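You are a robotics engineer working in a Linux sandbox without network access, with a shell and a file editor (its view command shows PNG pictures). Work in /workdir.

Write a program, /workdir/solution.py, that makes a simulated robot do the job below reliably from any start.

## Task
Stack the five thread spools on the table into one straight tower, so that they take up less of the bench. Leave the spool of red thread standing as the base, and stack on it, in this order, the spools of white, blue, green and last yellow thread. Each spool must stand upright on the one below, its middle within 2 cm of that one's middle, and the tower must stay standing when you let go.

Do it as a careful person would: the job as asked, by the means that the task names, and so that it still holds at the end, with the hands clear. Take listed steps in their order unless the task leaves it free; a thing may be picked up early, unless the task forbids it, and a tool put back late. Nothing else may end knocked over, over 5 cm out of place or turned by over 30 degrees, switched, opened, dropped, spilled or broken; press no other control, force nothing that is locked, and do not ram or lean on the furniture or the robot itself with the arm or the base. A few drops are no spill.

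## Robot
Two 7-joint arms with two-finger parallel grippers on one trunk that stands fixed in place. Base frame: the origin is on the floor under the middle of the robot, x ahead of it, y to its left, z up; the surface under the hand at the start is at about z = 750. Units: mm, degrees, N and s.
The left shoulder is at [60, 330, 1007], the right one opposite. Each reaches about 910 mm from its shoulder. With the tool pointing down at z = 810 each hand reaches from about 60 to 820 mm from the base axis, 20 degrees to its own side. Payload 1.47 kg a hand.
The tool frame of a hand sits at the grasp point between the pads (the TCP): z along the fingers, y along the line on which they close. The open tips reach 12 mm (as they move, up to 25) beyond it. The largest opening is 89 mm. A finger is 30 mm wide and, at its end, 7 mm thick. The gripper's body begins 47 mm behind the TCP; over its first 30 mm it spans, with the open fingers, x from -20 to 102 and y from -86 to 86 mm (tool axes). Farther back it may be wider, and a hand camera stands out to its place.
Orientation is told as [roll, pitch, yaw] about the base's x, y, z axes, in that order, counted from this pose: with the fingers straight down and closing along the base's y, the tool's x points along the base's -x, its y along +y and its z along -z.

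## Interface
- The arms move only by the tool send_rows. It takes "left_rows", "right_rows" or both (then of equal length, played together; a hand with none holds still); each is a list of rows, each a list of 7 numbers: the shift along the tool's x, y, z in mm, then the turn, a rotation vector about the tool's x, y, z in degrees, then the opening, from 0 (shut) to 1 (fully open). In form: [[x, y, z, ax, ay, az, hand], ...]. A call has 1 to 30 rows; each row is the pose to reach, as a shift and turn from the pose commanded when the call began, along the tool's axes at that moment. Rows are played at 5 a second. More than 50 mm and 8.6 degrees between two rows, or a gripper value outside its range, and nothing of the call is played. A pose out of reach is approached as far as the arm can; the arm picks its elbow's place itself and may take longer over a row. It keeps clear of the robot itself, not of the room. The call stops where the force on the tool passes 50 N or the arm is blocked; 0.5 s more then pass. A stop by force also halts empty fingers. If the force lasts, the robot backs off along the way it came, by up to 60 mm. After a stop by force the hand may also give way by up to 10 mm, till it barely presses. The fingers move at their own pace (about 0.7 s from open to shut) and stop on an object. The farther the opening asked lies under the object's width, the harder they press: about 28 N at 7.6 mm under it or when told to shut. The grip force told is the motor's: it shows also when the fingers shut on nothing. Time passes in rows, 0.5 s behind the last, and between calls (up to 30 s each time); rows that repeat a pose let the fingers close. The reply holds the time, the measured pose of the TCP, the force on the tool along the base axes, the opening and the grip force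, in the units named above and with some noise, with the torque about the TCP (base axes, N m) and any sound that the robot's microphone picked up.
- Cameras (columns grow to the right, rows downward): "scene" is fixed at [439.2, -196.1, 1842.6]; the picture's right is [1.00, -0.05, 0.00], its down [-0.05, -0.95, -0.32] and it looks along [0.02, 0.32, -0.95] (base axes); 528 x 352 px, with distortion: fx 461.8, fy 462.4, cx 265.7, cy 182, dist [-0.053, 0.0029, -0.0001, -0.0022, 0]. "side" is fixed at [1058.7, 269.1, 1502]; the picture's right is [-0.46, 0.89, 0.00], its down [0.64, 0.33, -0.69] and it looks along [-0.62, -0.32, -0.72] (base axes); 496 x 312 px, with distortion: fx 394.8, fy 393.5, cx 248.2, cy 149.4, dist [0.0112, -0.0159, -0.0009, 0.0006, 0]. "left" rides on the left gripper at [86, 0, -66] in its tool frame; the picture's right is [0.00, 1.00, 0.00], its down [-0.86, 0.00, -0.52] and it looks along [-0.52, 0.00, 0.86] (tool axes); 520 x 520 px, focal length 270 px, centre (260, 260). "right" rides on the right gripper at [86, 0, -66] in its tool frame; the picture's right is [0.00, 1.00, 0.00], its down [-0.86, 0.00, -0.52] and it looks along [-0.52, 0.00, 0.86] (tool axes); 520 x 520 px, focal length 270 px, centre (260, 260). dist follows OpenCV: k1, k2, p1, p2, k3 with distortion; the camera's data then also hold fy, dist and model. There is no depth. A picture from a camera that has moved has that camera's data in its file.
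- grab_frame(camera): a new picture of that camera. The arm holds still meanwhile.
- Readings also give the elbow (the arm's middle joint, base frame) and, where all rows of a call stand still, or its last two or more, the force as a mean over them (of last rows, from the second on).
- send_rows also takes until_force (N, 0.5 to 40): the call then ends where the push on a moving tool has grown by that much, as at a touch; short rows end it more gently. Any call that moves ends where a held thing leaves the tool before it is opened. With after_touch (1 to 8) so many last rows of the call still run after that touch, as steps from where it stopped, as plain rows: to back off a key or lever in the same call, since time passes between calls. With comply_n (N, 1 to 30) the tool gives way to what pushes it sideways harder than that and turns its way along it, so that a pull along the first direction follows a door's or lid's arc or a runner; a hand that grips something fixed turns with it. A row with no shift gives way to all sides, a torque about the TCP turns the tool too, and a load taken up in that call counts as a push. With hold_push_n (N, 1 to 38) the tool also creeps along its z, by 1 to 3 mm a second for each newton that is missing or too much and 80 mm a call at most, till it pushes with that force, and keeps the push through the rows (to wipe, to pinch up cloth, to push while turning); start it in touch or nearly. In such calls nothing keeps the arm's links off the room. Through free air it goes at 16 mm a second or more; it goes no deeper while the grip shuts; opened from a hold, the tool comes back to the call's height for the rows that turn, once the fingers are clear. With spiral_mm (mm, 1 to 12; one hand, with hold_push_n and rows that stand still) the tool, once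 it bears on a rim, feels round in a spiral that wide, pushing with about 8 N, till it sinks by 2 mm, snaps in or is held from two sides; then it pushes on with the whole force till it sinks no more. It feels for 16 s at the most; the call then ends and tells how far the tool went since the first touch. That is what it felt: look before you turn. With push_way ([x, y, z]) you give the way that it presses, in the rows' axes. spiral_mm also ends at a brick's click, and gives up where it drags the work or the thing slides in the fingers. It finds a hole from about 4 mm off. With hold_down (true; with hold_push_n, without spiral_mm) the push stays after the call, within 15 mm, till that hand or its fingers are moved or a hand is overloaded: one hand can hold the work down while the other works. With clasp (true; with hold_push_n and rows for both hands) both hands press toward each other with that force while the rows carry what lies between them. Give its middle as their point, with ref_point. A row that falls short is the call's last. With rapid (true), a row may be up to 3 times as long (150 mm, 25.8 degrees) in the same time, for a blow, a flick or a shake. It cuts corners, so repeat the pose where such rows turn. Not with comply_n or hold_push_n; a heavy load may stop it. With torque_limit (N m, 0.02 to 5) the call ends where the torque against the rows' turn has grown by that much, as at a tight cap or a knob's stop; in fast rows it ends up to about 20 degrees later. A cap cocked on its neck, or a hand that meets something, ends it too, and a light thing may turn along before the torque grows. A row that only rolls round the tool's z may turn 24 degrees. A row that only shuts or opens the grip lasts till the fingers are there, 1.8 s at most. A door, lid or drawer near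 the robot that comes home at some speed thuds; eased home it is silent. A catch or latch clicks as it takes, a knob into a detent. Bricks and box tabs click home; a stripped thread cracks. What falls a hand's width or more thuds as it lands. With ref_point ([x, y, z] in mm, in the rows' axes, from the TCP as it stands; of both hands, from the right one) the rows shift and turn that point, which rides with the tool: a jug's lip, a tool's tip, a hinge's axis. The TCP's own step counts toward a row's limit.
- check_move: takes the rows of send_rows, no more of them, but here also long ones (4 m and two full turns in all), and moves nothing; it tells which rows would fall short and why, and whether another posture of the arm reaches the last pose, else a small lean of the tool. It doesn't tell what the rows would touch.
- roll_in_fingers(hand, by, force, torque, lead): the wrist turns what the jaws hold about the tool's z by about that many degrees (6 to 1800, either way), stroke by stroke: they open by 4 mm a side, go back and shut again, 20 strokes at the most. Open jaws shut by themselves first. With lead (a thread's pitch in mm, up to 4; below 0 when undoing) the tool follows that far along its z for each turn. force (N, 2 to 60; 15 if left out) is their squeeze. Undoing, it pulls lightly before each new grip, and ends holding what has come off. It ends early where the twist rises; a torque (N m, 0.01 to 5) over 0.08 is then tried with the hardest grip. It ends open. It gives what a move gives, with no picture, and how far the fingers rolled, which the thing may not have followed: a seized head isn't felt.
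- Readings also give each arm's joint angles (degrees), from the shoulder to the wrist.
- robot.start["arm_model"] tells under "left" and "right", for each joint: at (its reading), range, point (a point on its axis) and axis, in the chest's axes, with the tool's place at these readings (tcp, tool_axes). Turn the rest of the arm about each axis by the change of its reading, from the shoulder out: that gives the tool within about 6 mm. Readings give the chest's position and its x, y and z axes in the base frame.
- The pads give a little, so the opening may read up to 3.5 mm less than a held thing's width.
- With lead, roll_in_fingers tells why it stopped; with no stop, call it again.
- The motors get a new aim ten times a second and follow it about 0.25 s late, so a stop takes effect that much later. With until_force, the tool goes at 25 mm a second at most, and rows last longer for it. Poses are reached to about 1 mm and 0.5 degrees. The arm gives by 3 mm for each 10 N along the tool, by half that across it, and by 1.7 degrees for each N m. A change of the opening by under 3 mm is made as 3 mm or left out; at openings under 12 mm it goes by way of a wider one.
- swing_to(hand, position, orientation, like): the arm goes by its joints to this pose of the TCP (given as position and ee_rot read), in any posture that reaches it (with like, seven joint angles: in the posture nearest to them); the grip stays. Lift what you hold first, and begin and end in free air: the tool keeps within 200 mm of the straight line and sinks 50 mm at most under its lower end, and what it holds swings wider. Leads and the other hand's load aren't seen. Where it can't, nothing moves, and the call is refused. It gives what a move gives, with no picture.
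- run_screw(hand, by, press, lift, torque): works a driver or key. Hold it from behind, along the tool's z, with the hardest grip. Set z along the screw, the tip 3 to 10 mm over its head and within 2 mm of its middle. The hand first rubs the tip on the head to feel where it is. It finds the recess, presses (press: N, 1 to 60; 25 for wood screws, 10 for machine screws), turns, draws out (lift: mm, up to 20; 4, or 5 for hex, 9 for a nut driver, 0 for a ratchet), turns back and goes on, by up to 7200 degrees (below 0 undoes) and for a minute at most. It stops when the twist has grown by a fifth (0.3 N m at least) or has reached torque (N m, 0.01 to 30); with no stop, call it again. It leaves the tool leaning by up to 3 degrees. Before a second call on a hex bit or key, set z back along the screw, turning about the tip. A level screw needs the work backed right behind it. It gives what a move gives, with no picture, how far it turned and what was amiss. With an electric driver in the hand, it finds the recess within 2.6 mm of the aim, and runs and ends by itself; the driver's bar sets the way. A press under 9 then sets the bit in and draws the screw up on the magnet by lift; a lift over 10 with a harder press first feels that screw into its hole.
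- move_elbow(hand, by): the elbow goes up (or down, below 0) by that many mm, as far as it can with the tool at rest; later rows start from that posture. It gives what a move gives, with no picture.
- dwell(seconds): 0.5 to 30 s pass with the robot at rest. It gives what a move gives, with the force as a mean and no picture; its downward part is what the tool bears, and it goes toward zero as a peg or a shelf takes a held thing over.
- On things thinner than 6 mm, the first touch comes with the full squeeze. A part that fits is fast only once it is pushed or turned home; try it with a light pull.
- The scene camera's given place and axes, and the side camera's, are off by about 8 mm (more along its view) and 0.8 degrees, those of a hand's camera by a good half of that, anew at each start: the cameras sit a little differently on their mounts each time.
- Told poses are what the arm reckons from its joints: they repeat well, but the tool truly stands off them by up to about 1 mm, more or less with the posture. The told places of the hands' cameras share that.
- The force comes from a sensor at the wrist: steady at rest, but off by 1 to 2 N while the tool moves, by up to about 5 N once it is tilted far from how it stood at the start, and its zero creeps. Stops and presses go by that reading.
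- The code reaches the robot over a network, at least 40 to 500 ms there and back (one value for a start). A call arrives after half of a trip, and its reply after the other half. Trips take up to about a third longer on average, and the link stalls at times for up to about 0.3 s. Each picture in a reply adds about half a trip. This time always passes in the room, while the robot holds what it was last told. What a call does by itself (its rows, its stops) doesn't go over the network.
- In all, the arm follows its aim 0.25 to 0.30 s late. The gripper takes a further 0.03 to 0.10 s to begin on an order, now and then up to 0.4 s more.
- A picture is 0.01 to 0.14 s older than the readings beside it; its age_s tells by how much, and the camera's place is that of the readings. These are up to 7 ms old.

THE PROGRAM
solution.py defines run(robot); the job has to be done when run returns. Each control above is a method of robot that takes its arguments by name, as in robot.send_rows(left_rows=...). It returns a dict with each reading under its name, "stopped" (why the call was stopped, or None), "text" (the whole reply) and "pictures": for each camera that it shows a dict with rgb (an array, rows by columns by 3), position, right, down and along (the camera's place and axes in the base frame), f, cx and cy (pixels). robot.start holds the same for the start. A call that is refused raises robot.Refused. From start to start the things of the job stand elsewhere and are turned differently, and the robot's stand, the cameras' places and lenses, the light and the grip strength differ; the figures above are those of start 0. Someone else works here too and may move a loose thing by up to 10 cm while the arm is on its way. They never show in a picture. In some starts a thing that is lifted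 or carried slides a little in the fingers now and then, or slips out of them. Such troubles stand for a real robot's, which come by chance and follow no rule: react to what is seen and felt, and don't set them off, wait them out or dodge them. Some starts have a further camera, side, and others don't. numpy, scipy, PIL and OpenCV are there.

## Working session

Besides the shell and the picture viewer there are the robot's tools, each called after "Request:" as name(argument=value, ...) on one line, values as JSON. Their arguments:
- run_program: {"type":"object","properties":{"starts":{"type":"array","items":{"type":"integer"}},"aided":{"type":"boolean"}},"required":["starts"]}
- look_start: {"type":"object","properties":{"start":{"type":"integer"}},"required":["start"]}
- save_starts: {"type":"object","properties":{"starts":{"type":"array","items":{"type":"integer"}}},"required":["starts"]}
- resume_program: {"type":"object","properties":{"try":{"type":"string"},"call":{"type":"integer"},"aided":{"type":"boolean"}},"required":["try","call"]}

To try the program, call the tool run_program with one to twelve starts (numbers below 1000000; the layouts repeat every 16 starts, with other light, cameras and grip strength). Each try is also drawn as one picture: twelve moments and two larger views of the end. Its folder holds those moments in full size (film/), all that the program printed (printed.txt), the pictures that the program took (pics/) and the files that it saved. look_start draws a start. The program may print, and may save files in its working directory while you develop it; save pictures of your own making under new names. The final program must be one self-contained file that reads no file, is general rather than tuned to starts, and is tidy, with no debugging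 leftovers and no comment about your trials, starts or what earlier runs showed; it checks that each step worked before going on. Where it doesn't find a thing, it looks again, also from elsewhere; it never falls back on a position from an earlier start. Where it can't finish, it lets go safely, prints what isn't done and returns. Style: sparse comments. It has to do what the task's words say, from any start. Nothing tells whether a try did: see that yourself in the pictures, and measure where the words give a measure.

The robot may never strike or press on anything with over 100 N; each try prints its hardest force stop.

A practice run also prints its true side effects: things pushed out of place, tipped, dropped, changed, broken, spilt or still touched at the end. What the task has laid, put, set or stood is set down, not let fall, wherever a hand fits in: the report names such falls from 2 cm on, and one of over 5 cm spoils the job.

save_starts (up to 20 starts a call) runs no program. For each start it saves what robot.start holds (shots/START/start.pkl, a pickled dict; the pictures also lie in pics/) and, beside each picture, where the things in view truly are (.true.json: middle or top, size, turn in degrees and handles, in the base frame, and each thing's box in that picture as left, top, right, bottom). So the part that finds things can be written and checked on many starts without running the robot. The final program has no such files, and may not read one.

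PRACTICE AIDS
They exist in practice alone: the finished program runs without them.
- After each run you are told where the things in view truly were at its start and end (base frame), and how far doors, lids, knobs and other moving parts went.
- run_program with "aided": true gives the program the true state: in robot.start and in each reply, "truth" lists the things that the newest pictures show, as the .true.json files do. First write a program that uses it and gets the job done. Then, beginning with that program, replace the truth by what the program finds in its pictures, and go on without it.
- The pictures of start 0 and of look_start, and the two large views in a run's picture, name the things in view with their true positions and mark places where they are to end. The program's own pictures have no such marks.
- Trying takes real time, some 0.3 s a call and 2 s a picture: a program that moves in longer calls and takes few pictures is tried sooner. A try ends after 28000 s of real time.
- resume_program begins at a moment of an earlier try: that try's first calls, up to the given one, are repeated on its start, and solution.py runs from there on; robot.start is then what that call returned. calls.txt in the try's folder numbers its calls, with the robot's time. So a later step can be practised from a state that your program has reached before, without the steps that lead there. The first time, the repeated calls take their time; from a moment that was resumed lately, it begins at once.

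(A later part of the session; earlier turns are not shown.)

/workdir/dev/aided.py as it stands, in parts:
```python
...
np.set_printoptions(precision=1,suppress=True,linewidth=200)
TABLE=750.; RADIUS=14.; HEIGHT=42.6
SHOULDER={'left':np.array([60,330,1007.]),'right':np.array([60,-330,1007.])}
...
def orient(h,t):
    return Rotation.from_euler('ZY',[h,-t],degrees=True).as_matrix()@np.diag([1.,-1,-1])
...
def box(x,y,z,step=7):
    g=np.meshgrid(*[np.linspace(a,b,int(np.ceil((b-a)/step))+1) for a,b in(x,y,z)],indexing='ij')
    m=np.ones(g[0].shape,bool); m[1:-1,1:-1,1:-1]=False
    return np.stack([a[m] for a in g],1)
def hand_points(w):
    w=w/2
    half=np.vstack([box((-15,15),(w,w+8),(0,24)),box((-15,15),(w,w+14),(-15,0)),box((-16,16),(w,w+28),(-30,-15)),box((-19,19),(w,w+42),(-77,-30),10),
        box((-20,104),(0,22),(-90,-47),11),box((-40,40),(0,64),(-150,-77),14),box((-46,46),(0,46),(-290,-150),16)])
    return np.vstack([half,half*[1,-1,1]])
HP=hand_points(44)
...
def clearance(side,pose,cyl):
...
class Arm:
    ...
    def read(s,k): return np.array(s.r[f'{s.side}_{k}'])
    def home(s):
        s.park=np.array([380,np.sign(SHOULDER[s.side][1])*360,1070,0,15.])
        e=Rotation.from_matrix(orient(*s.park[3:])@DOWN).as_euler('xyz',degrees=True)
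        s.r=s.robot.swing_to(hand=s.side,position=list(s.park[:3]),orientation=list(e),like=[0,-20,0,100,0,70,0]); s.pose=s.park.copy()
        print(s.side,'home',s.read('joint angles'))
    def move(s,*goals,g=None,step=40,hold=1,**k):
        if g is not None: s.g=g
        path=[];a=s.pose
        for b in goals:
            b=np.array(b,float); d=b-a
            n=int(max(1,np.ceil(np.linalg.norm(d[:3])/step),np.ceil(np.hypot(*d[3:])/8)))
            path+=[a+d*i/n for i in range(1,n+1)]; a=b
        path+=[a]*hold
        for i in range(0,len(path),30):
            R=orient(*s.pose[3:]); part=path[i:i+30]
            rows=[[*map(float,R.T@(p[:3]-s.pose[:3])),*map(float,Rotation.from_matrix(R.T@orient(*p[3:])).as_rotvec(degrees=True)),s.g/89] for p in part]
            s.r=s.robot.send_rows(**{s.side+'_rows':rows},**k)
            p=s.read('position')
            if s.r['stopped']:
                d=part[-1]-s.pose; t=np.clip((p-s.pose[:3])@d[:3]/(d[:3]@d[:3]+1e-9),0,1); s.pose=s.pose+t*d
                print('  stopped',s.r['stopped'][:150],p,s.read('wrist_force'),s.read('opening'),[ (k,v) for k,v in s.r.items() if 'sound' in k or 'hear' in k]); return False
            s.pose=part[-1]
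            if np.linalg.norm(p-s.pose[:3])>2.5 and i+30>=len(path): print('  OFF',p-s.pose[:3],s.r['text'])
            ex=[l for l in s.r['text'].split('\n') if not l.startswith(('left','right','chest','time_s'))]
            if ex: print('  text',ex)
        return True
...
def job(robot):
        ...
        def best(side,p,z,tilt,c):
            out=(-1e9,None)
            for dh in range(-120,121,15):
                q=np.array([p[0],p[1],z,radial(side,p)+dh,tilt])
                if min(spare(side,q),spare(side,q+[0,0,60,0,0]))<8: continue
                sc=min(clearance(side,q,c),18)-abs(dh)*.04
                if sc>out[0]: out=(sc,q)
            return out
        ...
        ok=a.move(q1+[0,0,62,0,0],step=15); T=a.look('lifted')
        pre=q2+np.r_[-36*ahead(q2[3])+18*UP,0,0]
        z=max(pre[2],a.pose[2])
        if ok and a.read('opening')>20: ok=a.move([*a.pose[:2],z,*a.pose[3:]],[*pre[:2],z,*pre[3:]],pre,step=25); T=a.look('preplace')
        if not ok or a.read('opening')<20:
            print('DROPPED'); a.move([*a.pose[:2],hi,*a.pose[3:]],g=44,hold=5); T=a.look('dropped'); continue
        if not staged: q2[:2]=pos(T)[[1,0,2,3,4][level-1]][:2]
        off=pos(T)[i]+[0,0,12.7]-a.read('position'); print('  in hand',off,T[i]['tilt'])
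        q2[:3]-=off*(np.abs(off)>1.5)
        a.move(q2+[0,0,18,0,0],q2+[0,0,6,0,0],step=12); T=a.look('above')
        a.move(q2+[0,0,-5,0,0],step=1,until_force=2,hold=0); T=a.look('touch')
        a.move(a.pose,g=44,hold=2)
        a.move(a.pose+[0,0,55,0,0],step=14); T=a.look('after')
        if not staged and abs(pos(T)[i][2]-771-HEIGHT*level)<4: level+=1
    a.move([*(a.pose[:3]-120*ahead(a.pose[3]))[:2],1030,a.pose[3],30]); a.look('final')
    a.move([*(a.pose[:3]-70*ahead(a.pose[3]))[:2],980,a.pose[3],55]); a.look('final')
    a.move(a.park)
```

Request:
run_program(starts=[0], aided=true)

```text
start 0: the program ran to its end; ended at 30 s after 13 calls; force stops 0; side effects: none; picture: runs/005_start0/film.png
truly, at the start (base frame, mm): thread spool middle [639.0, -46.0, 771.0], turned -36.0 degrees; thread spool middle [609.0, 79.0, 771.0], turned 7.0 degrees; thread spool middle [476.0, 263.0, 771.0], turned 77.0 degrees; thread spool middle [638.0, 246.0, 771.0], turned -2.0 degrees; thread spool middle [679.0, 89.0, 771.0], turned -174.0 degrees; old coin cell middle [714.0, -578.0, 753.0], turned 110.0 degrees; read button middle [759.0, -538.0, 774.0], slid to -0.0 (shut 0.0, open 2.0); new coin cell middle [711.0, -452.0, 753.0], turned -50.0 degrees; reader switch middle [759.0, -480.0, 777.0], slid to 0.0 (shut 0.0, open 12.0); brass wool tin middle [765.0, -735.0, 765.0], turned -90.0 degrees; tester button middle [750.0, -393.0, 774.0], slid to -0.0 (shut 0.0, open 2.0); tip thermometer middle [820.0, -635.0, 762.0], turned -90.0 degrees; sensor reader middle [825.0, -510.0, 762.0], turned -90.0 degrees; bare sensor board middle [722.0, -347.0, 753.0], turned -95.0 degrees; cell tester middle [800.0, -385.0, 764.0], turned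 -90.0 degrees; spares box lid middle [820.0, 376.0, 898.0], turned to -0.0 degrees (shut 0.0, open 150.0)
truly, at the end (base frame, mm): thread spool middle [639.0, -46.0, 771.0], turned -36.0 degrees; thread spool middle [609.0, 79.0, 771.0], turned 7.0 degrees; thread spool middle [476.0, 263.0, 771.0], turned 77.0 degrees; thread spool middle [638.0, 246.0, 771.0], turned -2.0 degrees; thread spool middle [679.0, 89.0, 771.0], turned -174.0 degrees; spares box lid middle [820.0, 376.0, 898.0], turned to -0.0 degrees (shut 0.0, open 150.0); bare sensor board middle [722.0, -347.0, 753.0], turned -95.0 degrees; spares box middle [822.0, 384.0, 825.0], turned -21.0 degrees; sensor board middle [806.0, 19.0, 753.0], turned -77.0 degrees; old coin cell middle [800.0, 44.0, 753.0], turned -77.0 degrees; empty sensor housing middle [840.0, 187.0, 763.0], turned -55.0 degrees; tester button middle [750.0, -393.0, 774.0], slid to -0.0 (shut 0.0, open 2.0); valve nut middle [852.0, 191.0, 764.0], turned to 0.0 degrees (shut 0.0, open 720.0); zip bag flap middle [826.0, 144.0, 752.0], turned to -0.0 degrees (shut 0.0, open 120.0); zip bag middle [837.0, 130.0, 753.0], turned -90.0 degrees; zip bag flap middle [866.0, 43.0, 752.0], turned to -0.0 degrees (shut 0.0, open 120.0)
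truly, parts that move: read button slides from 0 (shut) to 2 (open) mm: -0 at the start, -0 to -0 on the way, -0 at the end; reader switch slides from 0 (shut) to 12 (open) mm: 0 at the start, 0 to 0 on the way, 0 at the end; tester button slides from 0 (shut) to 2 (open) mm: -0 at the start, -0 to -0 on the way, -0 at the end; spares box lid turns from 0 (shut) to 150 (open) degrees: -0 at the start, -0 to -0 on the way, -0 at the end; valve nut turns from 0 (shut) to 720 (open) degrees: 0 at the start, 0 to 0 on the way, 0 at the end; valve nut turns from 0 (shut) to 720 (open) degrees: 0 at the start, 0 to 0 on the way, 0 at the end; valve nut turns from 0 (shut) to 720 (open) degrees: 0 at the start, 0 to 0 on the way, 0 at the end; zip bag flap turns from 0 (shut) to 120 (open) degrees: -0 at the start, -0 to -0 on the way, -0 at the end
left home [ 32.4 -50.1 -25.6 139.7 -23.6  73.3  16.8]
right home [-38.1 -48.2  21.1 140.1  22.1  72.5 -26. ]
shape 12.6 left [ 560.  260. 1000.  -90.  110.] 88.8 0.1 [([639.0, -46.0, 771.0], 0), ([609.0, 79.0, 771.0], 0), ([476.0, 263.0, 771.0], 0), ([638.0, 246.0, 771.0], 0), ([679.0, 89.0, 771.0], 0)]
shape 12.6 left [ 560.  260. 1000.  -90.  110.] 88.8 0.1 [([639.0, -46.0, 771.0], 0), ([609.0, 79.0, 771.0], 0), ([476.0, 263.0, 771.0], 0), ([638.0, 246.0, 771.0], 0), ([679.0, 89.0, 771.0], 0)]
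shape 12.6 left [ 560.  260. 1000.  -90.  110.] 88.8 0.1 [([639.0, -46.0, 771.0], 0), ([609.0, 79.0, 771.0], 0), ([476.0, 263.0, 771.0], 0), ([638.0, 246.0, 771.0], 0), ([679.0, 89.0, 771.0], 0)]
shape 12.6 left [ 560.  260. 1000.  -90.  110.] 88.8 0.1 [([639.0, -46.0, 771.0], 0), ([609.0, 79.0, 771.0], 0), ([476.0, 263.0, 771.0], 0), ([638.0, 246.0, 771.0], 0), ([679.0, 89.0, 771.0], 0)]
shape 12.6 left [ 560.  260. 1000.  -90.  110.] 88.8 0.1 [([639.0, -46.0, 771.0], 0), ([609.0, 79.0, 771.0], 0), ([476.0, 263.0, 771.0], 0), ([638.0, 246.0, 771.0], 0), ([679.0, 89.0, 771.0], 0)]
```

```bash
cd /workdir; cat > dev/shape.py <<'E'
import pickle,sys,cv2,numpy as np,glob
sys.path.insert(0,'dev'); from aided import *
L=pickle.load(open(glob.glob('runs/005*/log.pkl')[0],'rb'))['log']
ims=[]
for l in L[:4]:
    c=l['pic']; M=np.array([c['right'],c['down'],c['along']]); R=orient(*l['other'][3:]); p=l['other'][:3]
    # rectify onto the plane through the tool axis facing the camera
    a=0 if abs(R[1,0])<.5 else 1
    u,v=np.meshgrid(np.arange(-150,150,.5),np.arange(-330,50,.5))
    P=p+u[...,None]*R[:,a]+v[...,None]*R[:,2]; q=(P-c['position'])@M.T
    im=cv2.remap(c['rgb'][:,:,::-1].copy(),(q[...,0]/q[...,2]*c['f']+260).astype('f'),(q[...,1]/q[...,2]*c['f']+260).astype('f'),cv2.INTER_CUBIC)
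    im=(255*(im/255.)**.6).astype('u1')
    for x in range(-140,150,20): cv2.line(im,((x+150)*2,0),((x+150)*2,760),(0,255,0) if x else (0,0,255),1); cv2.putText(im,str(x),((x+150)*2-10,10),0,.33,(0,255,255))
    for z in range(-320,50,40): cv2.line(im,(0,(z+330)*2),(600,(z+330)*2),(0,255,0) if z else (0,0,255),1); cv2.putText(im,str(z),(0,(z+330)*2),0,.4,(0,255,255))
    ims.append(im)
cv2.imwrite('pics/shape.png',np.hstack([ims[0],ims[1],ims[3]]))
E
python3 dev/shape.py
```

```text
(no output)
```

View /workdir/pics/shape.png

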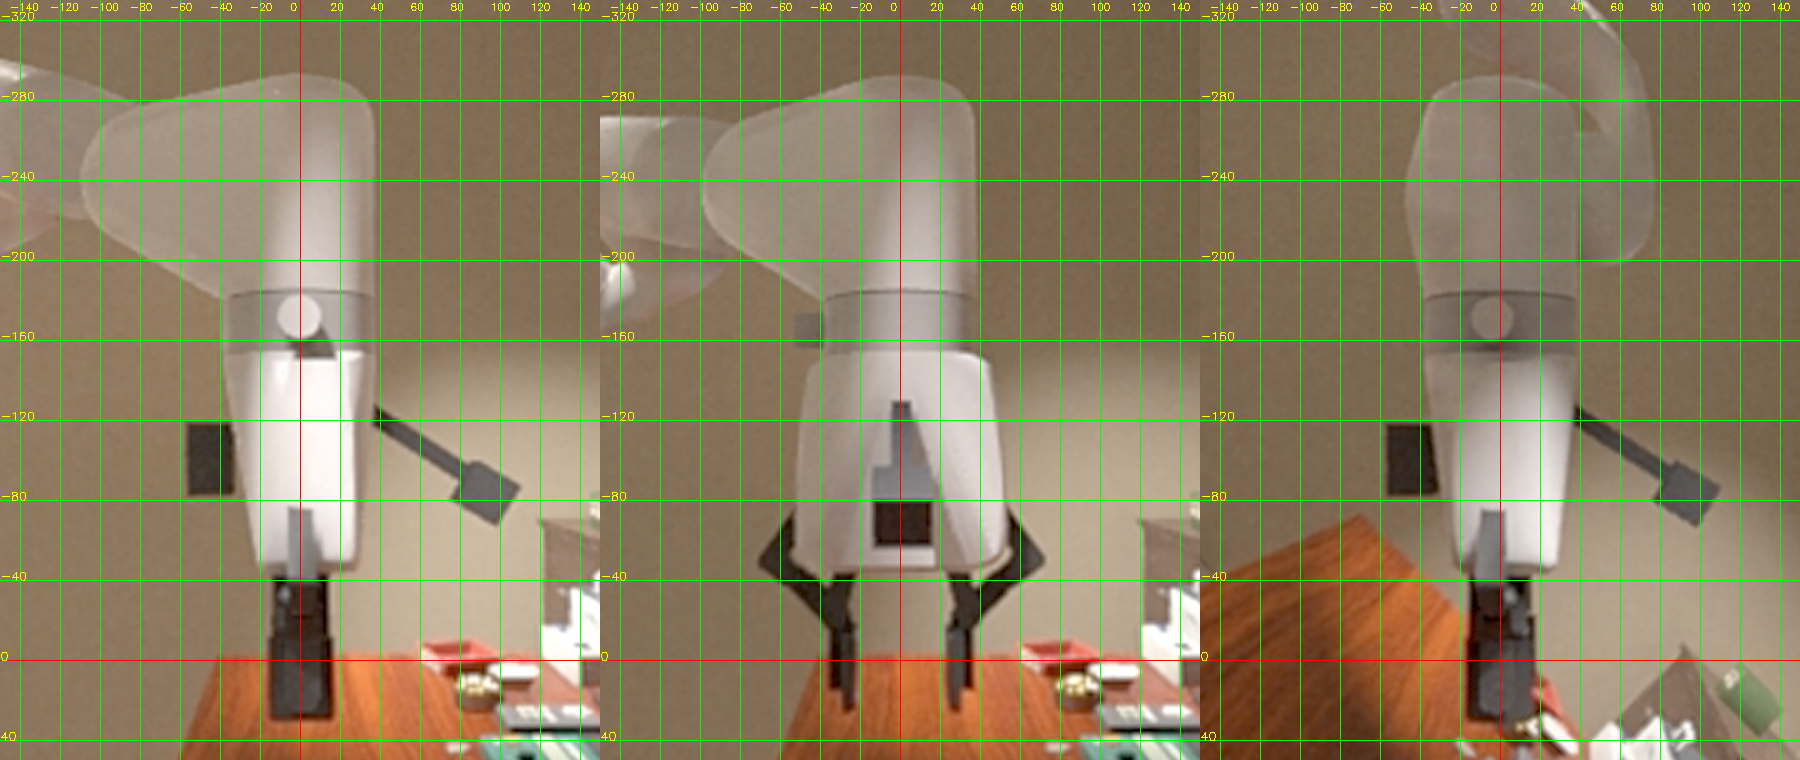

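```bash
cd /workdir; python3 - <<'E'
s=open('dev/aided.py').read()
a=s.index("    half=np.vstack"); b=s.index("    return np.vstack([half")
s=s[:a]+'''    half=np.vstack([box((-15,15),(w,w+8),(14,24)),box((-15,15),(w,w+14),(-17,14)),box((-15,15),(w,w+32),(-34,-17)),box((-15,15),(w,w+50),(-75,-34),10),
        box((-28,28),(0,55),(-100,-44),11),box((74,112),(0,16),(-102,-65),11),box((-58,-30),(0,16),(-120,-82),11),box((38,74),(0,6),(-125,-90),11),box((-38,38),(0,54),(-180,-100),14),box((-40,40),(0,40),(-290,-180),16)])
'''+s[b:]
s=s.replace("HEIGHT=42.6","HEIGHT=43.")
s=s.replace("min(clearance(side,q,c),18)","min(clearance(side,q,c),22)").replace("o[0]<2","o[0]<8")
s=s.replace("q2[:3]-=off*(np.abs(off)>1.5)","q2[:3]-=off*(np.abs(off)>2.5)")
s=s.replace("s.pose=s.pose+t*d\n","s.pose=s.pose+t*d\n                if 'now the me' in s.r['stopped']: s.pose[:3]=p\n")
open('dev/aided.py','w').write(s)
E
cp dev/aided.py solution.py
cat > dev/summ.sh <<'E'
for d in "$@"; do echo "== $d"; grep -E -A1 'MOVED|DROPPED|LYING|staging|OFF|text|in hand|leav|left the' $d/printed.txt | grep -E 'MOVED|DROPPED|LYING|staging|OFF|text|in hand|leav|left the'| sed 's/\.0//g' | cut -c1-200 | tr '\n' '|'; echo; done
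E
```

```text
(no output)
```

Request:
run_program(starts=[4,5,6,7,8,9], aided=true)

```text
start 4: the program ran to its end; ended at 179 s after 125 calls; force stops 0; side effects: none; picture: runs/006_start4/film.png
truly, at the start (base frame, mm): thread spool middle [880.0, -84.0, 771.0], turned -89.0 degrees; thread spool middle [808.0, 226.0, 771.0], turned 75.0 degrees; thread spool middle [670.0, -23.0, 771.0], turned -179.0 degrees; thread spool middle [796.0, 172.0, 771.0], turned -144.0 degrees; thread spool middle [712.0, -133.0, 771.0], turned 139.0 degrees; spares box lid middle [870.0, 376.0, 898.0], turned to -0.0 degrees (shut 0.0, open 150.0)
truly, at the end (base frame, mm): thread spool middle [808.0, 226.0, 814.0], turned -9.0 degrees; thread spool middle [808.0, 226.0, 771.0], turned 75.0 degrees; thread spool middle [809.0, 226.0, 857.0], turned -112.0 degrees; thread spool middle [810.0, 226.0, 900.0], turned -136.0 degrees; thread spool middle [810.0, 226.0, 943.0], turned 166.0 degrees
truly, parts that move: spares box lid turns from 0 (shut) to 150 (open) degrees: -0 at the start, -0 to -0 on the way, -0 at the end; zip bag flap turns from 0 (shut) to 120 (open) degrees: -0 at the start, -0 to -0 on the way, -0 at the end; zip bag flap turns from 0 (shut) to 120 (open) degrees: -0 at the start, -0 to -0 on the way, -0 at the end; valve nut turns from 0 (shut) to 720 (open) degrees: 0 at the start, 0 to 0 on the way, 0 at the end; zip bag flap turns from 0 (shut) to 120 (open) degrees: -0 at the start, -0 to -0 on the way, -0 at the end; tester button slides from 0 (shut) to 2 (open) mm: -0 at the start, -0 to -0 on the way, -0 at the end; reader switch slides from 0 (shut) to 12 (open) mm: 0 at the start, 0 to 0 on the way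, 0 at the end; parcel box lid turns from 0 (shut) to 150 (open) degrees: -0 at the start, -0 to -0 on the way, -0 at the end
)
high 148.9 left [ 687.5 -115.6 1012.   -35.4   30. ] 44.1 0.1 [([808.0, 226.0, 814.0], 0), ([808.0, 226.0, 771.0], 0), ([809.0, 226.0, 857.0], 0), ([809.0, 226.0, 900.0], 0), ([712.0, -133.0, 771.0], 0)]
pre 151.1 left [ 712.  -133.   839.   -35.4   30. ] 44.1 0.0 [([808.0, 226.0, 814.0], 0), ([808.0, 226.0, 771.0], 0), ([809.0, 226.0, 857.0], 0), ([809.0, 226.0, 900.0], 0), ([712.0, -133.0, 771.0], 0)]
around 153.1 left [ 712.  -133.   784.   -35.4   30. ] 44.1 0.1 [([808.0, 226.0, 814.0], 0), ([808.0, 226.0, 771.0], 0), ([809.0, 226.0, 857.0], 0), ([809.0, 226.0, 900.0], 0), ([712.0, -133.0, 771.0], 0)]
gripped 154.8 left [ 712.  -133.   784.   -35.4   30. ] 27.3 21.1 [([808.0, 226.0, 814.0], 0), ([808.0, 226.0, 771.0], 0), ([809.0, 226.0, 857.0], 0), ([809.0, 226.0, 900.0], 0), ([712.0, -133.0, 772.0], 0)]
lifted 157.0 left [ 712.  -133.   846.   -35.4   30. ] 27.3 20.2 [([808.0, 226.0, 814.0], 0), ([808.0, 226.0, 771.0], 0), ([809.0, 226.0, 857.0], 0), ([809.0, 226.0, 900.0], 0), ([712.0, -133.0, 834.0], 0)]
preplace 162.6 left [773.3 231.  974.   -7.9  30. ] 27.3 21.1 [([808.0, 226.0, 814.0], 0), ([808.0, 226.0, 771.0], 0), ([809.0, 226.0, 857.0], 0), ([809.0, 226.0, 900.0], 0), ([774.0, 231.0, 962.0], 0)]
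  in hand [1.4 0.  0.8] 0
above 164.9 left [809.  226.  962.   -7.9  30. ] 27.3 21.0 [([808.0, 226.0, 814.0], 0), ([808.0, 226.0, 771.0], 0), ([809.0, 226.0, 857.0], 0), ([809.0, 226.0, 900.0], 0), ([809.0, 226.0, 950.0], 0)]
  stopped stopped in row 10 (left hand): the force on the tool changed by as much as was asked; the commanded pose now lies on the row's line, as far along as t [808.6 225.6 955.4] [ 0.5 -0.4  1.2] 27.3 []
touch 167.9 left [809.  226.  955.4  -7.9  30. ] 27.3 21.0 [([808.0, 226.0, 814.0], 0), ([808.0, 226.0, 771.0], 0), ([809.0, 226.0, 857.0], 0), ([810.0, 226.0, 900.0], 0), ([810.0, 226.0, 943.0], 0)]
after 171.5 left [ 809.   226.  1010.4   -7.9   30. ] 44.1 0.0 [([808.0, 226.0, 814.0], 0), ([808.0, 226.0, 771.0], 0), ([809.0, 226.0, 857.0], 0), ([810.0, 226.0, 900.0], 0), ([810.0, 226.0, 943.0], 0)]
final 173.5 left [ 690.1  242.5 1030.    -7.9   30. ] 44.1 0.0 [([808.0, 226.0, 814.0], 0), ([808.0, 226.0, 771.0], 0), ([809.0, 226.0, 857.0], 0), ([810.0, 226.0, 900.0], 0), ([810.0, 226.0, 943.0], 0)]
final 176.3 left [620.8 252.1 980.   -7.9  55. ] 44.1 0.0 [([808.0, 226.0, 814.0], 0), ([808.0, 226.0, 771.0], 0), ([809.0, 226.0, 857.0], 0), ([810.0, 226.0, 900.0], 0), ([810.0, 226.0, 943.0], 0), ([879.0, 403.0, 774.0], 0)]

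start 5: the program ran to its end; ended at 130 s after 101 calls; force stops 0; side effects: thread spool tipped; picture: runs/006_start5/film.png
truly, at the start (base frame, mm): thread spool middle [817.0, 89.0, 771.0], turned 16.0 degrees; thread spool middle [560.0, 213.0, 771.0], turned -132.0 degrees; thread spool middle [727.0, -38.0, 771.0], turned -120.0 degrees; thread spool middle [657.0, 75.0, 771.0], turned -159.0 degrees; thread spool middle [805.0, -112.0, 771.0], turned -109.0 degrees; bare sensor board middle [822.0, -347.0, 753.0], turned -95.0 degrees; tester button middle [850.0, -393.0, 774.0], slid to -0.0 (shut 0.0, open 2.0); new coin cell middle [811.0, -452.0, 753.0], turned -50.0 degrees; cell tester middle [900.0, -385.0, 764.0], turned -90.0 degrees; reader switch middle [859.0, -480.0, 777.0], slid to 0.0 (shut 0.0, open 12.0)
truly, at the end (base frame, mm): thread spool middle [560.0, 213.0, 814.0], turned 21.0 degrees; thread spool middle [560.0, 213.0, 771.0], turned -132.0 degrees; thread spool middle [560.0, 214.0, 857.0], turned -105.0 degrees; thread spool middle [560.0, 214.0, 900.0], turned -148.0 degrees; thread spool middle [618.0, -144.0, 764.0], turned -88.0 degrees; bare sensor board middle [822.0, -347.0, 753.0], turned -95.0 degrees; sensor board middle [906.0, 19.0, 753.0], turned -77.0 degrees; tester button middle [850.0, -393.0, 774.0], slid to -0.0 (shut 0.0, open 2.0); old coin cell middle [900.0, 44.0, 753.0], turned -77.0 degrees; new coin cell middle [811.0, -452.0, 753.0], turned -50.0 degrees; cell tester middle [900.0, -385.0, 764.0], turned -90.0 degrees
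truly, parts that move: tester button slides from 0 (shut) to 2 (open) mm: -0 at the start, -0 to -0 on the way, -0 at the end; reader switch slides from 0 (shut) to 12 (open) mm: 0 at the start, 0 to 0 on the way, 0 at the end; zip bag flap turns from 0 (shut) to 120 (open) degrees: -0 at the start, -0 to -0 on the way, -0 at the end; zip bag flap turns from 0 (shut) to 120 (open) degrees: -0 at the start, -0 to -0 on the way, -0 at the end; valve nut turns from 0 (shut) to 720 (open) degrees: 0 at the start, 0 to 0 on the way, 0 at the end; spares box lid turns from 0 (shut) to 150 (open) degrees: -0 at the start, -0 to -0 on the way, -0 at the end; zip bag flap turns from 0 (shut) to 120 (open) degrees: -0 at the start, -0 to -0 on the way, -0 at the end; parcel box lid turns from 0 (shut) to 150 (open) degrees: -0 at the start, -0 to -0 on the way, -0 at the end
nger_force: 0.0
right_joint angles: [76.8, 17.9, -54.8, 97.9, -0.9, 57.7, 49.9]
right_elbow: [128.9, -223.8, 1276.0]
right joints allow a turn about the tool's z of: [160.0, -230.0]
chest position: [-0.1, -0.1, 1006.9]
chest axes: [[1.0, 0.0001, 0.0001], [-0.0001, 1.0, 0.0], [-0.0001, 0.0, 1.0]]
lying 124.2 right [ 598.  -104.  1030.   -21.6   20. ] 88.9 0.0 [([560.0, 213.0, 814.0], 0), ([560.0, 213.0, 771.0], 0), ([560.0, 214.0, 857.0], 0), ([560.0, 214.0, 900.0], 0), ([618.0, -144.0, 764.0], 90)]
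  OFF [-3.7 10.  -1.2] time_s: 127.4
left_position: [379.8, 360.0, 1070.0]
left_ee_rot: [-0.2, 15.0, 180.0]
left_wrist_force: [0.0, 0.0, 0.4]
left_wrist_torque: [0.01, -0.01, -0.02]
left_opening: 44.0
left_finger_force: 0.1
left_joint angles: [49.7, -58.0, -33.9, 138.5, -35.5, 80.9, 28.3]
left_elbow: [-63.0, 521.0, 1199.1]
right_position: [574.3, -174.0, 998.8]
right_ee_rot: [0.1, 39.9, -124.1]
right_wrist_force: [0.0, 0.1, 0.1]
right_wrist_torque: [-0.03, 0.0, 0.0]
right_opening: 88.9
right_finger_force: 0.0
right_joint angles: [95.3, -31.8, -80.1, 130.2, -7.1, 26.0, -41.9]
right_elbow: [125.0, -471.1, 1261.0]
right joints allow a turn about the tool's z of: [250.0, -170.0]
chest position: [-0.1, -0.1, 1006.9]
chest axes: [[1.0, 0.0, 0.0], [0.0, 1.0, 0.0], [0.0, 0.0, 1.0]]
lying 127.4 right [ 578.  -184.  1000.    58.4   40. ] 88.9 0.0 [([560.0, 213.0, 814.0], 0), ([560.0, 213.0, 771.0], 0), ([560.0, 214.0, 857.0], 0), ([560.0, 214.0, 900.0], 0), ([618.0, -144.0, 764.0], 90)]
  OFF [-2.   8.4 -0.8] time_s: 129.9
left_position: [379.8, 360.1, 1070.1]
left_ee_rot: [-0.2, 15.0, 180.0]
left_wrist_force: [0.2, 0.3, -0.1]
left_wrist_torque: [-0.04, 0.02, -0.03]
left_opening: 44.0
left_finger_force: 0.1
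left_joint angles: [49.7, -57.9, -33.8, 138.5, -35.5, 80.9, 28.3]
left_elbow: [-63.0, 521.0, 1199.1]
right_position: [616.0, -135.6, 979.2]
right_ee_rot: [-0.1, 0.1, -164.5]
right_wrist_force: [0.4, 0.2, 0.1]
right_wrist_torque: [-0.03, 0.05, -0.01]
right_opening: 88.9
right_finger_force: 0.0
right_joint angles: [160.6, -32.3, -127.5, 83.8, -25.9, 76.4, 19.4]
right_elbow: [246.8, -352.0, 1238.0]
right joints allow a turn about the tool's z of: [160.0, -210.0]
chest position: [-0.1, -0.1, 1006.9]
chest axes: [[1.0, 0.0001, 0.0], [-0.0001, 1.0, 0.0], [0.0, 0.0, 1.0]]
lying 129.9 right [ 618.  -144.   980.    18.4    0. ] 88.9 0.0 [([560.0, 213.0, 814.0], 0), ([560.0, 213.0, 771.0], 0), ([560.0, 214.0, 857.0], 0), ([560.0, 214.0, 900.0], 0), ([618.0, -144.0, 764.0], 90)]

start 6: the program ran to its end; ended at 194 s after 188 calls; force stops 9, the hardest at 54 N; side effects: boxed spool was dropped, not set down; picture: runs/006_start6/film.png
truly, at the start (base frame, mm): thread spool middle [719.0, -235.0, 771.0], turned -100.0 degrees; thread spool middle [692.0, 215.0, 771.0], turned -64.0 degrees; thread spool middle [706.0, 311.0, 771.0], turned -40.0 degrees; thread spool middle [576.0, 76.0, 771.0], turned -176.0 degrees; thread spool middle [801.0, 22.0, 771.0], turned 154.0 degrees; old coin cell middle [764.0, -628.0, 753.0], turned 110.0 degrees; new coin cell middle [761.0, -502.0, 753.0], turned -50.0 degrees; read button middle [809.0, -588.0, 774.0], slid to -0.0 (shut 0.0, open 2.0); reader switch middle [809.0, -530.0, 777.0], slid to 0.0 (shut 0.0, open 12.0)
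truly, at the end (base frame, mm): thread spool middle [692.0, 215.0, 814.0], turned -68.0 degrees; thread spool middle [692.0, 215.0, 771.0], turned -64.0 degrees; thread spool middle [693.0, 215.0, 857.0], turned -35.0 degrees; thread spool middle [622.0, 161.0, 771.0], turned -174.0 degrees; thread spool middle [801.0, 22.0, 771.0], turned 154.0 degrees; spares box lid middle [870.0, 326.0, 898.0], turned to -0.0 degrees (shut 0.0, open 150.0); empty sensor housing middle [890.0, 137.0, 763.0], turned -55.0 degrees; zip bag flap middle [876.0, 94.0, 752.0], turned to -0.0 degrees (shut 0.0, open 120.0); old coin cell middle [850.0, -6.0, 753.0], turned -77.0 degrees; spares box middle [872.0, 334.0, 825.0], turned -21.0 degrees; valve nut middle [902.0, 141.0, 764.0], turned to 0.0 degrees (shut 0.0, open 720.0); zip bag middle [887.0, 80.0, 753.0], turned -90.0 degrees; new coin cell middle [899.0, 65.0, 753.0], turned 28.0 degrees; sensor board middle [856.0, -31.0, 753.0], turned -77.0 degrees; old coin cell middle [946.0, 137.0, 755.0], turned -83.0 degrees; sensor board middle [949.0, 112.0, 755.0], turned -83.0 degrees
truly, parts that move: read button slides from 0 (shut) to 2 (open) mm: -0 at the start, -0 to -0 on the way, -0 at the end; reader switch slides from 0 (shut) to 12 (open) mm: 0 at the start, 0 to 0 on the way, 0 at the end; spares box lid turns from 0 (shut) to 150 (open) degrees: -0 at the start, -0 to -0 on the way, -0 at the end; zip bag flap turns from 0 (shut) to 120 (open) degrees: -0 at the start, -0 to -0 on the way, -0 at the end; valve nut turns from 0 (shut) to 720 (open) degrees: 0 at the start, 0 to 0 on the way, 0 at the end; zip bag flap turns from 0 (shut) to 120 (open) degrees: -0 at the start, -0 to -0 on the way, -0 at the end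; zip bag flap turns from 0 (shut) to 120 (open) degrees: -0 at the start, -0 to -0 on the way, -0 at the end; tester button slides from 0 (shut) to 2 (open) mm: -0 at the start, -0 to -0 on the way, -0 at the end
nd (1 is at the shoulder); short by 19.0 mm and 0.0 degrees)
right_position: [598.3, 121.4, 888.0]
right_ee_rot: [-10.1, 38.4, -146.6]
right_wrist_force: [-0.2, -9.3, 2.3]
right_wrist_torque: [1.04, -0.03, -0.3]
right_opening: 48.1
right_finger_force: 0.1
right_joint angles: [51.5, 32.6, -10.5, 101.1, 50.8, 11.1, -39.4]
right_elbow: [192.9, -178.1, 1226.1]
left joints allow a turn about the tool's z of: [20.0, -340.0]
chest position: [0.1, -0.1, 1007.1]
chest axes: [[1.0, 0.0, 0.0], [0.0, 1.0, 0.0], [0.0, 0.0, 1.0]]
stops so far: 8, the hardest at 54 N
  text ['stops so far: 8, the hardest at 54 N']
dropped 188.6 left [622.  161.  969.  -16.7  10. ] 43.9 0.0 [([692.0, 215.0, 814.0], 0), ([692.0, 215.0, 771.0], 0), ([693.0, 215.0, 857.0], 0), ([622.0, 161.0, 771.0], 0), ([801.0, 22.0, 771.0], 0)]
  stopped stopped in row 5 (right hand): the force on the tool passed its limit at 50 N (the readings are from after the stop) (hand on the other arm); the comm [559.6 195.5 947.3] [-0.2  1.  -0.8] 43.9 []
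final 190.3 left [559.6 195.5 947.3 -16.7  17.8] 43.9 0.2 [([692.0, 215.0, 814.0], 0), ([692.0, 215.0, 771.0], 0), ([693.0, 215.0, 857.0], 0), ([622.0, 161.0, 771.0], 0), ([801.0, 22.0, 771.0], 0)]
  stopped stopped in row 5 (right hand): the force on the tool passed its limit at 50 N (the readings are from after the stop) (hand on the other arm); the comm [525.8 209.4 967.3] [-3.2  2.9  1.7] 43.6 []
final 191.9 left [525.8 209.4 967.3 -16.7  37.7] 43.6 0.1 [([692.0, 215.0, 814.0], 0), ([692.0, 215.0, 771.0], 0), ([693.0, 215.0, 857.0], 0), ([622.0, 161.0, 771.0], 0), ([801.0, 22.0, 771.0], 0)]
  OFF [-37.  -20.8 -41.2] time_s: 194.1
left_position: [343.0, 339.2, 1028.8]
left_ee_rot: [12.7, 17.6, -163.6]
left_wrist_force: [-0.1, -0.2, -0.1]
left_wrist_torque: [0.01, -0.04, 0.0]
left_opening: 43.9
left_finger_force: 0.1
left_joint angles: [-94.6, 60.0, 138.1, 136.0, 131.3, -78.0, -107.2]
left_elbow: [76.0, 566.0, 1187.1]
right_position: [550.9, 162.6, 903.1]
right_ee_rot: [-6.6, 41.6, -137.8]
right_wrist_force: [0.0, 0.2, -0.2]
right_wrist_torque: [-0.01, -0.02, -0.01]
right_opening: 48.1
right_finger_force: 0.0
right_joint angles: [54.4, 29.6, -6.5, 104.6, 50.1, 6.1, -43.0]
right_elbow: [175.0, -178.9, 1236.1]
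left joints allow a turn about the tool's z of: [80.0, -330.0]
chest position: [0.1, -0.1, 1007.1]
chest axes: [[1.0, 0.0001, 0.0], [-0.0001, 1.0, 0.0], [0.0, 0.0, 1.0]]
stops so far: 10, the hardest at 54 N
  text ['stops so far: 10, the hardest at 54 N']

start 7: the program ran to its end; ended at 166 s after 102 calls; force stops 0; side effects: none; picture: runs/006_start7/film.png
truly, at the start (base frame, mm): thread spool middle [727.0, -264.0, 771.0], turned 33.0 degrees; thread spool middle [460.0, -158.0, 771.0], turned -100.0 degrees; thread spool middle [654.0, 219.0, 771.0], turned -145.0 degrees; thread spool middle [486.0, -110.0, 771.0], turned -137.0 degrees; thread spool middle [573.0, -22.0, 771.0], turned -106.0 degrees
truly, at the end (base frame, mm): thread spool middle [460.0, -158.0, 814.0], turned 66.0 degrees; thread spool middle [460.0, -158.0, 771.0], turned -100.0 degrees; thread spool middle [461.0, -158.0, 857.0], turned 175.0 degrees; thread spool middle [461.0, -158.0, 900.0], turned -62.0 degrees; thread spool middle [462.0, -158.0, 943.0], turned -121.0 degrees
truly, parts that move: spares box lid turns from 0 (shut) to 150 (open) degrees: -0 at the start, -0 to -0 on the way, -0 at the end; valve nut turns from 0 (shut) to 720 (open) degrees: 0 at the start, 0 to 0 on the way, 0 at the end; zip bag flap turns from 0 (shut) to 120 (open) degrees: -0 at the start, -0 to -0 on the way, -0 at the end; zip bag flap turns from 0 (shut) to 120 (open) degrees: -0 at the start, -0 to -0 on the way, -0 at the end; zip bag flap turns from 0 (shut) to 120 (open) degrees: -0 at the start, -0 to -0 on the way, -0 at the end; tester button slides from 0 (shut) to 2 (open) mm: -0 at the start, -0 to -0 on the way, -0 at the end; reader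 switch slides from 0 (shut) to 12 (open) mm: 0 at the start, 0 to 0 on the way, 0 at the end; valve nut turns from 0 (shut) to 720 (open) degrees: 0 at the start, 0 to 0 on the way, 0 at the end
ft [ 548.3   -5.  1012.   -34.5   10. ] 44.0 0.1 [([460.0, -158.0, 814.0], 0), ([460.0, -158.0, 771.0], 0), ([461.0, -158.0, 857.0], 0), ([461.0, -158.0, 900.0], 0), ([573.0, -22.0, 771.0], 0)]
pre 135.5 left [573.  -22.  839.  -34.5  10. ] 44.0 0.0 [([460.0, -158.0, 814.0], 0), ([460.0, -158.0, 771.0], 0), ([461.0, -158.0, 857.0], 0), ([461.0, -158.0, 900.0], 0), ([573.0, -22.0, 771.0], 0)]
around 137.9 left [573.  -22.  784.  -34.5  10. ] 44.0 0.0 [([460.0, -158.0, 814.0], 0), ([460.0, -158.0, 771.0], 0), ([461.0, -158.0, 857.0], 0), ([461.0, -158.0, 900.0], 0), ([573.0, -22.0, 771.0], 0)]
gripped 140.2 left [573.  -22.  784.  -34.5  10. ] 27.4 23.0 [([460.0, -158.0, 814.0], 0), ([460.0, -158.0, 771.0], 0), ([461.0, -158.0, 857.0], 0), ([461.0, -158.0, 900.0], 0), ([573.0, -22.0, 772.0], 0)]
lifted 142.8 left [573.  -22.  846.  -34.5  10. ] 27.4 23.4 [([460.0, -158.0, 814.0], 0), ([460.0, -158.0, 771.0], 0), ([461.0, -158.0, 857.0], 0), ([461.0, -158.0, 900.0], 0), ([574.0, -22.0, 833.0], 0)]
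preplace 147.2 left [ 438.1 -130.2  974.   -50.6   10. ] 27.4 22.9 [([460.0, -158.0, 814.0], 0), ([460.0, -158.0, 771.0], 0), ([461.0, -158.0, 857.0], 0), ([461.0, -158.0, 900.0], 0), ([439.0, -131.0, 961.0], 0)]
  in hand [ 0.9 -0.3 -0.1] 0
above 149.6 left [ 461.  -158.   962.   -50.6   10. ] 27.4 22.6 [([460.0, -158.0, 814.0], 0), ([460.0, -158.0, 771.0], 0), ([461.0, -158.0, 857.0], 0), ([461.0, -158.0, 900.0], 0), ([462.0, -158.0, 949.0], 0)]
  stopped stopped in row 9 (left hand): the force on the tool changed by as much as was asked; the commanded pose now lies on the row's line, as far along as th [ 461.5 -158.1  956.2] [0.5 0.1 0.8] 27.4 []
touch 152.8 left [ 461.  -158.   956.2  -50.6   10. ] 27.4 22.3 [([460.0, -158.0, 814.0], 0), ([460.0, -158.0, 771.0], 0), ([461.0, -158.0, 857.0], 0), ([461.0, -158.0, 900.0], 0), ([462.0, -159.0, 943.0], 0)]
after 157.0 left [ 461.  -158.  1011.2  -50.6   10. ] 44.0 0.0 [([460.0, -158.0, 814.0], 0), ([460.0, -158.0, 771.0], 0), ([461.0, -158.0, 857.0], 0), ([461.0, -158.0, 900.0], 0), ([462.0, -158.0, 943.0], 0)]
final 159.4 left [ 384.8  -65.3 1030.   -50.6   30. ] 44.0 0.1 [([460.0, -158.0, 814.0], 0), ([460.0, -158.0, 771.0], 0), ([461.0, -158.0, 857.0], 0), ([461.0, -158.0, 900.0], 0), ([462.0, -158.0, 943.0], 0)]
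final 162.3 left [340.4 -11.2 980.  -50.6  55. ] 44.0 0.0 [([460.0, -158.0, 814.0], 0), ([460.0, -158.0, 771.0], 0), ([461.0, -158.0, 857.0], 0), ([461.0, -158.0, 900.0], 0), ([462.0, -158.0, 943.0], 0)]

start 8: the program ran to its end; ended at 102 s after 79 calls; force stops 0; side effects: boxed spool tipped; picture: runs/006_start8/film.png
truly, at the start (base frame, mm): thread spool middle [539.0, -156.0, 771.0], turned 115.0 degrees; thread spool middle [635.0, -176.0, 771.0], turned -79.0 degrees; thread spool middle [802.0, -79.0, 771.0], turned 71.0 degrees; thread spool middle [616.0, 21.0, 771.0], turned -105.0 degrees; thread spool middle [585.0, -36.0, 771.0], turned -114.0 degrees; spares box lid middle [820.0, 326.0, 898.0], turned to -0.0 degrees (shut 0.0, open 150.0)
truly, at the end (base frame, mm): thread spool middle [635.0, -176.0, 814.0], turned 110.0 degrees; thread spool middle [635.0, -176.0, 771.0], turned -79.0 degrees; thread spool middle [635.0, -176.0, 857.0], turned 67.0 degrees; thread spool middle [585.0, 1.0, 764.0], turned -56.0 degrees; thread spool middle [585.0, -36.0, 771.0], turned -114.0 degrees; old coin cell middle [800.0, -6.0, 753.0], turned -77.0 degrees; sensor board middle [806.0, -31.0, 753.0], turned -77.0 degrees; zip bag flap middle [826.0, 94.0, 752.0], turned to -0.0 degrees (shut 0.0, open 120.0); zip bag middle [837.0, 80.0, 753.0], turned -90.0 degrees; new coin cell middle [849.0, 65.0, 753.0], turned 28.0 degrees; empty sensor housing middle [840.0, 137.0, 763.0], turned -55.0 degrees; zip bag flap middle [866.0, -7.0, 752.0], turned to -0.0 degrees (shut 0.0, open 120.0); valve nut middle [852.0, 141.0, 764.0], turned to 0.0 degrees (shut 0.0, open 720.0); zip bag middle [875.0, -21.0, 753.0],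 turned -90.0 degrees; new coin cell middle [884.0, 13.0, 755.0], turned -66.0 degrees; new coin cell middle [888.0, -34.0, 753.0], turned -132.0 degrees
truly, parts that move: spares box lid turns from 0 (shut) to 150 (open) degrees: -0 at the start, -0 to -0 on the way, -0 at the end; zip bag flap turns from 0 (shut) to 120 (open) degrees: -0 at the start, -0 to -0 on the way, -0 at the end; valve nut turns from 0 (shut) to 720 (open) degrees: 0 at the start, 0 to 0 on the way, 0 at the end; zip bag flap turns from 0 (shut) to 120 (open) degrees: -0 at the start, -0 to -0 on the way, -0 at the end; zip bag flap turns from 0 (shut) to 120 (open) degrees: -0 at the start, -0 to -0 on the way, -0 at the end; tester button slides from 0 (shut) to 2 (open) mm: -0 at the start, -0 to -0 on the way, -0 at the end; reader switch slides from 0 (shut) to 12 (open) mm: 0 at the start, 0 to 0 on the way, 0 at the end; zip bag flap turns from 0 (shut) to 120 (open) degrees: -0 at the start, -0 to -0 on the way, -0 at the end
ht [ 635.  -176.   924.9   15.    20. ] 43.5 0.1 [([635.0, -176.0, 814.0], 0), ([635.0, -176.0, 771.0], 0), ([635.0, -176.0, 857.0], 0), ([616.0, 21.0, 771.0], 0), ([585.0, -36.0, 771.0], 0)]
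plan 3 (23.0, 'right', array([616. ,  21. , 784. ,  32.3,  10. ]), array([ 635., -176.,  913.,   15.,   10.]))
high 81.1 right [590.6   5.  969.   32.3  10. ] 43.5 0.0 [([635.0, -176.0, 814.0], 0), ([635.0, -176.0, 771.0], 0), ([635.0, -176.0, 857.0], 0), ([616.0, 21.0, 771.0], 0), ([585.0, -36.0, 771.0], 0)]
pre 82.9 right [616.   21.  839.   32.3  10. ] 44.0 0.0 [([635.0, -176.0, 814.0], 0), ([635.0, -176.0, 771.0], 0), ([635.0, -176.0, 857.0], 0), ([616.0, 21.0, 771.0], 0), ([585.0, -36.0, 771.0], 0)]
around 84.7 right [616.   21.  784.   32.3  10. ] 44.0 0.0 [([635.0, -176.0, 814.0], 0), ([635.0, -176.0, 771.0], 0), ([635.0, -176.0, 857.0], 0), ([616.0, 21.0, 771.0], 0), ([585.0, -36.0, 771.0], 0)]
gripped 86.1 right [616.   21.  784.   32.3  10. ] 27.2 27.7 [([635.0, -176.0, 814.0], 0), ([635.0, -176.0, 771.0], 0), ([635.0, -176.0, 857.0], 0), ([616.0, 20.0, 772.0], 0), ([585.0, -36.0, 771.0], 0)]
  stopped stopped in row 6 (right hand): the held thing left the tool; the commanded pose is now the measured one [616.3  20.9 846. ] [-0.5  0.4 -0.3] 0.0 []
lifted 88.0 right [616.3  20.9 846.   32.3  10. ] 0.0 22.4 [([635.0, -176.0, 814.0], 0), ([635.0, -176.0, 771.0], 0), ([635.0, -176.0, 857.0], 0), ([585.0, 1.0, 764.0], 90), ([585.0, -36.0, 771.0], 0)]
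DROPPED
dropped 90.6 right [616.3  20.9 969.   32.3  10. ] 43.5 0.1 [([635.0, -176.0, 814.0], 0), ([635.0, -176.0, 771.0], 0), ([635.0, -176.0, 857.0], 0), ([585.0, 1.0, 764.0], 90), ([585.0, -36.0, 771.0], 0)]
LYING
lying 93.3 right [ 525.     1.  1060.    32.2   30. ] 88.8 0.1 [([635.0, -176.0, 814.0], 0), ([635.0, -176.0, 771.0], 0), ([635.0, -176.0, 857.0], 0), ([585.0, 1.0, 764.0], 90), ([585.0, -36.0, 771.0], 0)]
lying 95.5 right [ 565.    41.  1010.    -7.8   20. ] 88.8 0.0 [([635.0, -176.0, 814.0], 0), ([635.0, -176.0, 771.0], 0), ([635.0, -176.0, 857.0], 0), ([585.0, 1.0, 764.0], 90), ([585.0, -36.0, 771.0], 0)]
lying 98.8 right [545.  -39.  980.   72.2  40. ] 88.8 0.1 [([635.0, -176.0, 814.0], 0), ([635.0, -176.0, 771.0], 0), ([635.0, -176.0, 857.0], 0), ([585.0, 1.0, 764.0], 90), ([585.0, -36.0, 771.0], 0)]
lying 101.4 right [585.    1.  960.   32.2   0. ] 88.8 0.1 [([635.0, -176.0, 814.0], 0), ([635.0, -176.0, 771.0], 0), ([635.0, -176.0, 857.0], 0), ([585.0, 1.0, 764.0], 90), ([585.0, -36.0, 771.0], 0)]

start 9: the program ran to its end; ended at 97 s after 68 calls; force stops 0; side effects: boxed spool tipped; boxed spool was dropped, not set down; picture: runs/006_start9/film.png
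truly, at the start (base frame, mm): thread spool middle [727.0, -106.0, 771.0], turned -16.0 degrees; thread spool middle [594.0, -116.0, 771.0], turned -103.0 degrees; thread spool middle [676.0, 196.0, 771.0], turned -136.0 degrees; thread spool middle [674.0, 140.0, 771.0], turned -140.0 degrees; thread spool middle [694.0, 14.0, 771.0], turned 136.0 degrees; spares box lid middle [920.0, 276.0, 898.0], turned to -0.0 degrees (shut 0.0, open 150.0); nail brush middle [790.0, 530.0, 767.0], turned -115.0 degrees; spares box middle [922.0, 284.0, 825.0], turned -21.0 degrees
truly, at the end (base frame, mm): thread spool middle [596.0, -118.0, 814.0], turned -14.0 degrees; thread spool middle [598.0, -119.0, 771.0], turned -104.0 degrees; thread spool middle [587.0, -79.0, 764.0], turned 50.0 degrees; thread spool middle [674.0, 140.0, 771.0], turned -140.0 degrees; thread spool middle [694.0, 14.0, 771.0], turned 136.0 degrees; old coin cell middle [900.0, -56.0, 753.0], turned -77.0 degrees; sensor board middle [906.0, -81.0, 753.0], turned -77.0 degrees; new coin cell middle [949.0, 15.0, 753.0], turned 28.0 degrees; empty sensor housing middle [940.0, 87.0, 763.0], turned -55.0 degrees; zip bag flap middle [966.0, -57.0, 752.0], turned to -0.0 degrees (shut 0.0, open 120.0); zip bag middle [975.0, -71.0, 753.0], turned -90.0 degrees; valve nut middle [952.0, 91.0, 764.0], turned to 0.0 degrees (shut 0.0, open 720.0); new coin cell middle [984.0, -37.0, 755.0], turned -66.0 degrees; new coin cell middle [988.0, -84.0, 753.0], turned -132.0 degrees; zip bag middle [999.0, -24.0, 755.0], turned -90.0 degrees
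truly, parts that move: spares box lid turns from 0 (shut) to 150 (open) degrees: -0 at the start, -0 to -0 on the way, -0 at the end; zip bag flap turns from 0 (shut) to 120 (open) degrees: -0 at the start, -0 to -0 on the way, -0 at the end; valve nut turns from 0 (shut) to 720 (open) degrees: 0 at the start, 0 to 0 on the way, 0 at the end; zip bag flap turns from 0 (shut) to 120 (open) degrees: -0 at the start, -0 to -0 on the way, -0 at the end; zip bag flap turns from 0 (shut) to 120 (open) degrees: -0 at the start, -0 to -0 on the way, -0 at the end; tester button slides from 0 (shut) to 2 (open) mm: -0 at the start, -0 to -0 on the way, -0 at the end
opening: 43.7
right_finger_force: 0.1
right_joint angles: [45.7, -56.2, -32.4, 139.0, -32.8, 78.6, 25.8]
right_elbow: [-73.0, -506.0, 1207.1]
left joints allow a turn about the tool's z of: [170.0, -220.0]
chest position: [-0.0, -0.1, 1006.9]
chest axes: [[1.0, 0.0, 0.0], [0.0, 1.0, 0.0], [0.0, 0.0, 1.0]]
lying 91.1 left [567.  -39.  990.  -77.8  20. ] 88.8 0.1 [([596.0, -118.0, 814.0], 0), ([598.0, -119.0, 771.0], 0), ([587.0, -79.0, 764.0], 90), ([674.0, 140.0, 771.0], 0), ([694.0, 14.0, 771.0], 0)]
  OFF [-16.3  17.1 -91.7] time_s: 94.4
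left_position: [530.7, -101.9, 868.3]
left_ee_rot: [0.5, 39.9, -176.9]
left_wrist_force: [0.3, -0.3, 0.5]
left_wrist_torque: [0.04, 0.09, 0.01]
left_opening: 88.8
left_finger_force: 0.0
left_joint angles: [172.7, -68.9, -95.9, 105.3, -110.5, 86.4, 103.2]
left_elbow: [339.8, 312.9, 1107.0]
right_position: [379.8, -360.0, 1069.5]
right_ee_rot: [-0.2, 15.1, 179.8]
right_wrist_force: [-0.2, 0.2, 0.0]
right_wrist_torque: [-0.04, -0.02, -0.02]
right_opening: 43.7
right_finger_force: 0.1
right_joint angles: [45.7, -56.2, -32.4, 139.0, -32.8, 78.6, 25.8]
right_elbow: [-73.0, -506.0, 1207.1]
left joints allow a turn about the tool's z of: [280.0, -80.0]
chest position: [-0.0, -0.1, 1006.9]
chest axes: [[1.0, -0.0001, 0.0], [0.0001, 1.0, 0.0], [0.0, 0.0, 1.0]]
lying 94.4 left [ 547.  -119.   960.     2.2   40. ] 88.8 0.0 [([596.0, -118.0, 814.0], 0), ([598.0, -119.0, 771.0], 0), ([587.0, -79.0, 764.0], 90), ([674.0, 140.0, 771.0], 0), ([694.0, 14.0, 771.0], 0)]
  OFF [-16.7  16.4 -92.4] time_s: 97.1
left_position: [570.3, -62.6, 847.6]
left_ee_rot: [0.2, 0.1, 142.7]
left_wrist_force: [0.1, -0.3, 0.2]
left_wrist_torque: [0.05, 0.01, -0.01]
left_opening: 88.8
left_finger_force: 0.1
left_joint angles: [175.2, -79.1, -90.0, 73.8, -79.4, 92.8, 32.0]
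left_elbow: [351.1, 302.1, 1062.0]
right_position: [379.8, -360.0, 1069.4]
right_ee_rot: [-0.2, 15.1, 179.8]
right_wrist_force: [-0.4, -0.1, -0.2]
right_wrist_torque: [0.01, -0.06, 0.0]
right_opening: 43.7
right_finger_force: 0.0
right_joint angles: [45.7, -56.2, -32.4, 139.0, -32.8, 78.6, 25.8]
right_elbow: [-73.0, -506.0, 1207.1]
left joints allow a turn about the tool's z of: [200.0, -140.0]
chest position: [-0.0, -0.1, 1006.9]
chest axes: [[1.0, 0.0, 0.0], [0.0, 1.0, 0.0], [0.0, 0.0, 1.0]]
lying 97.1 left [587.  -79.  940.  -37.8   0. ] 88.8 0.1 [([596.0, -118.0, 814.0], 0), ([598.0, -119.0, 771.0], 0), ([587.0, -79.0, 764.0], 90), ([674.0, 140.0, 771.0], 0), ([694.0, 14.0, 771.0], 0)]
```

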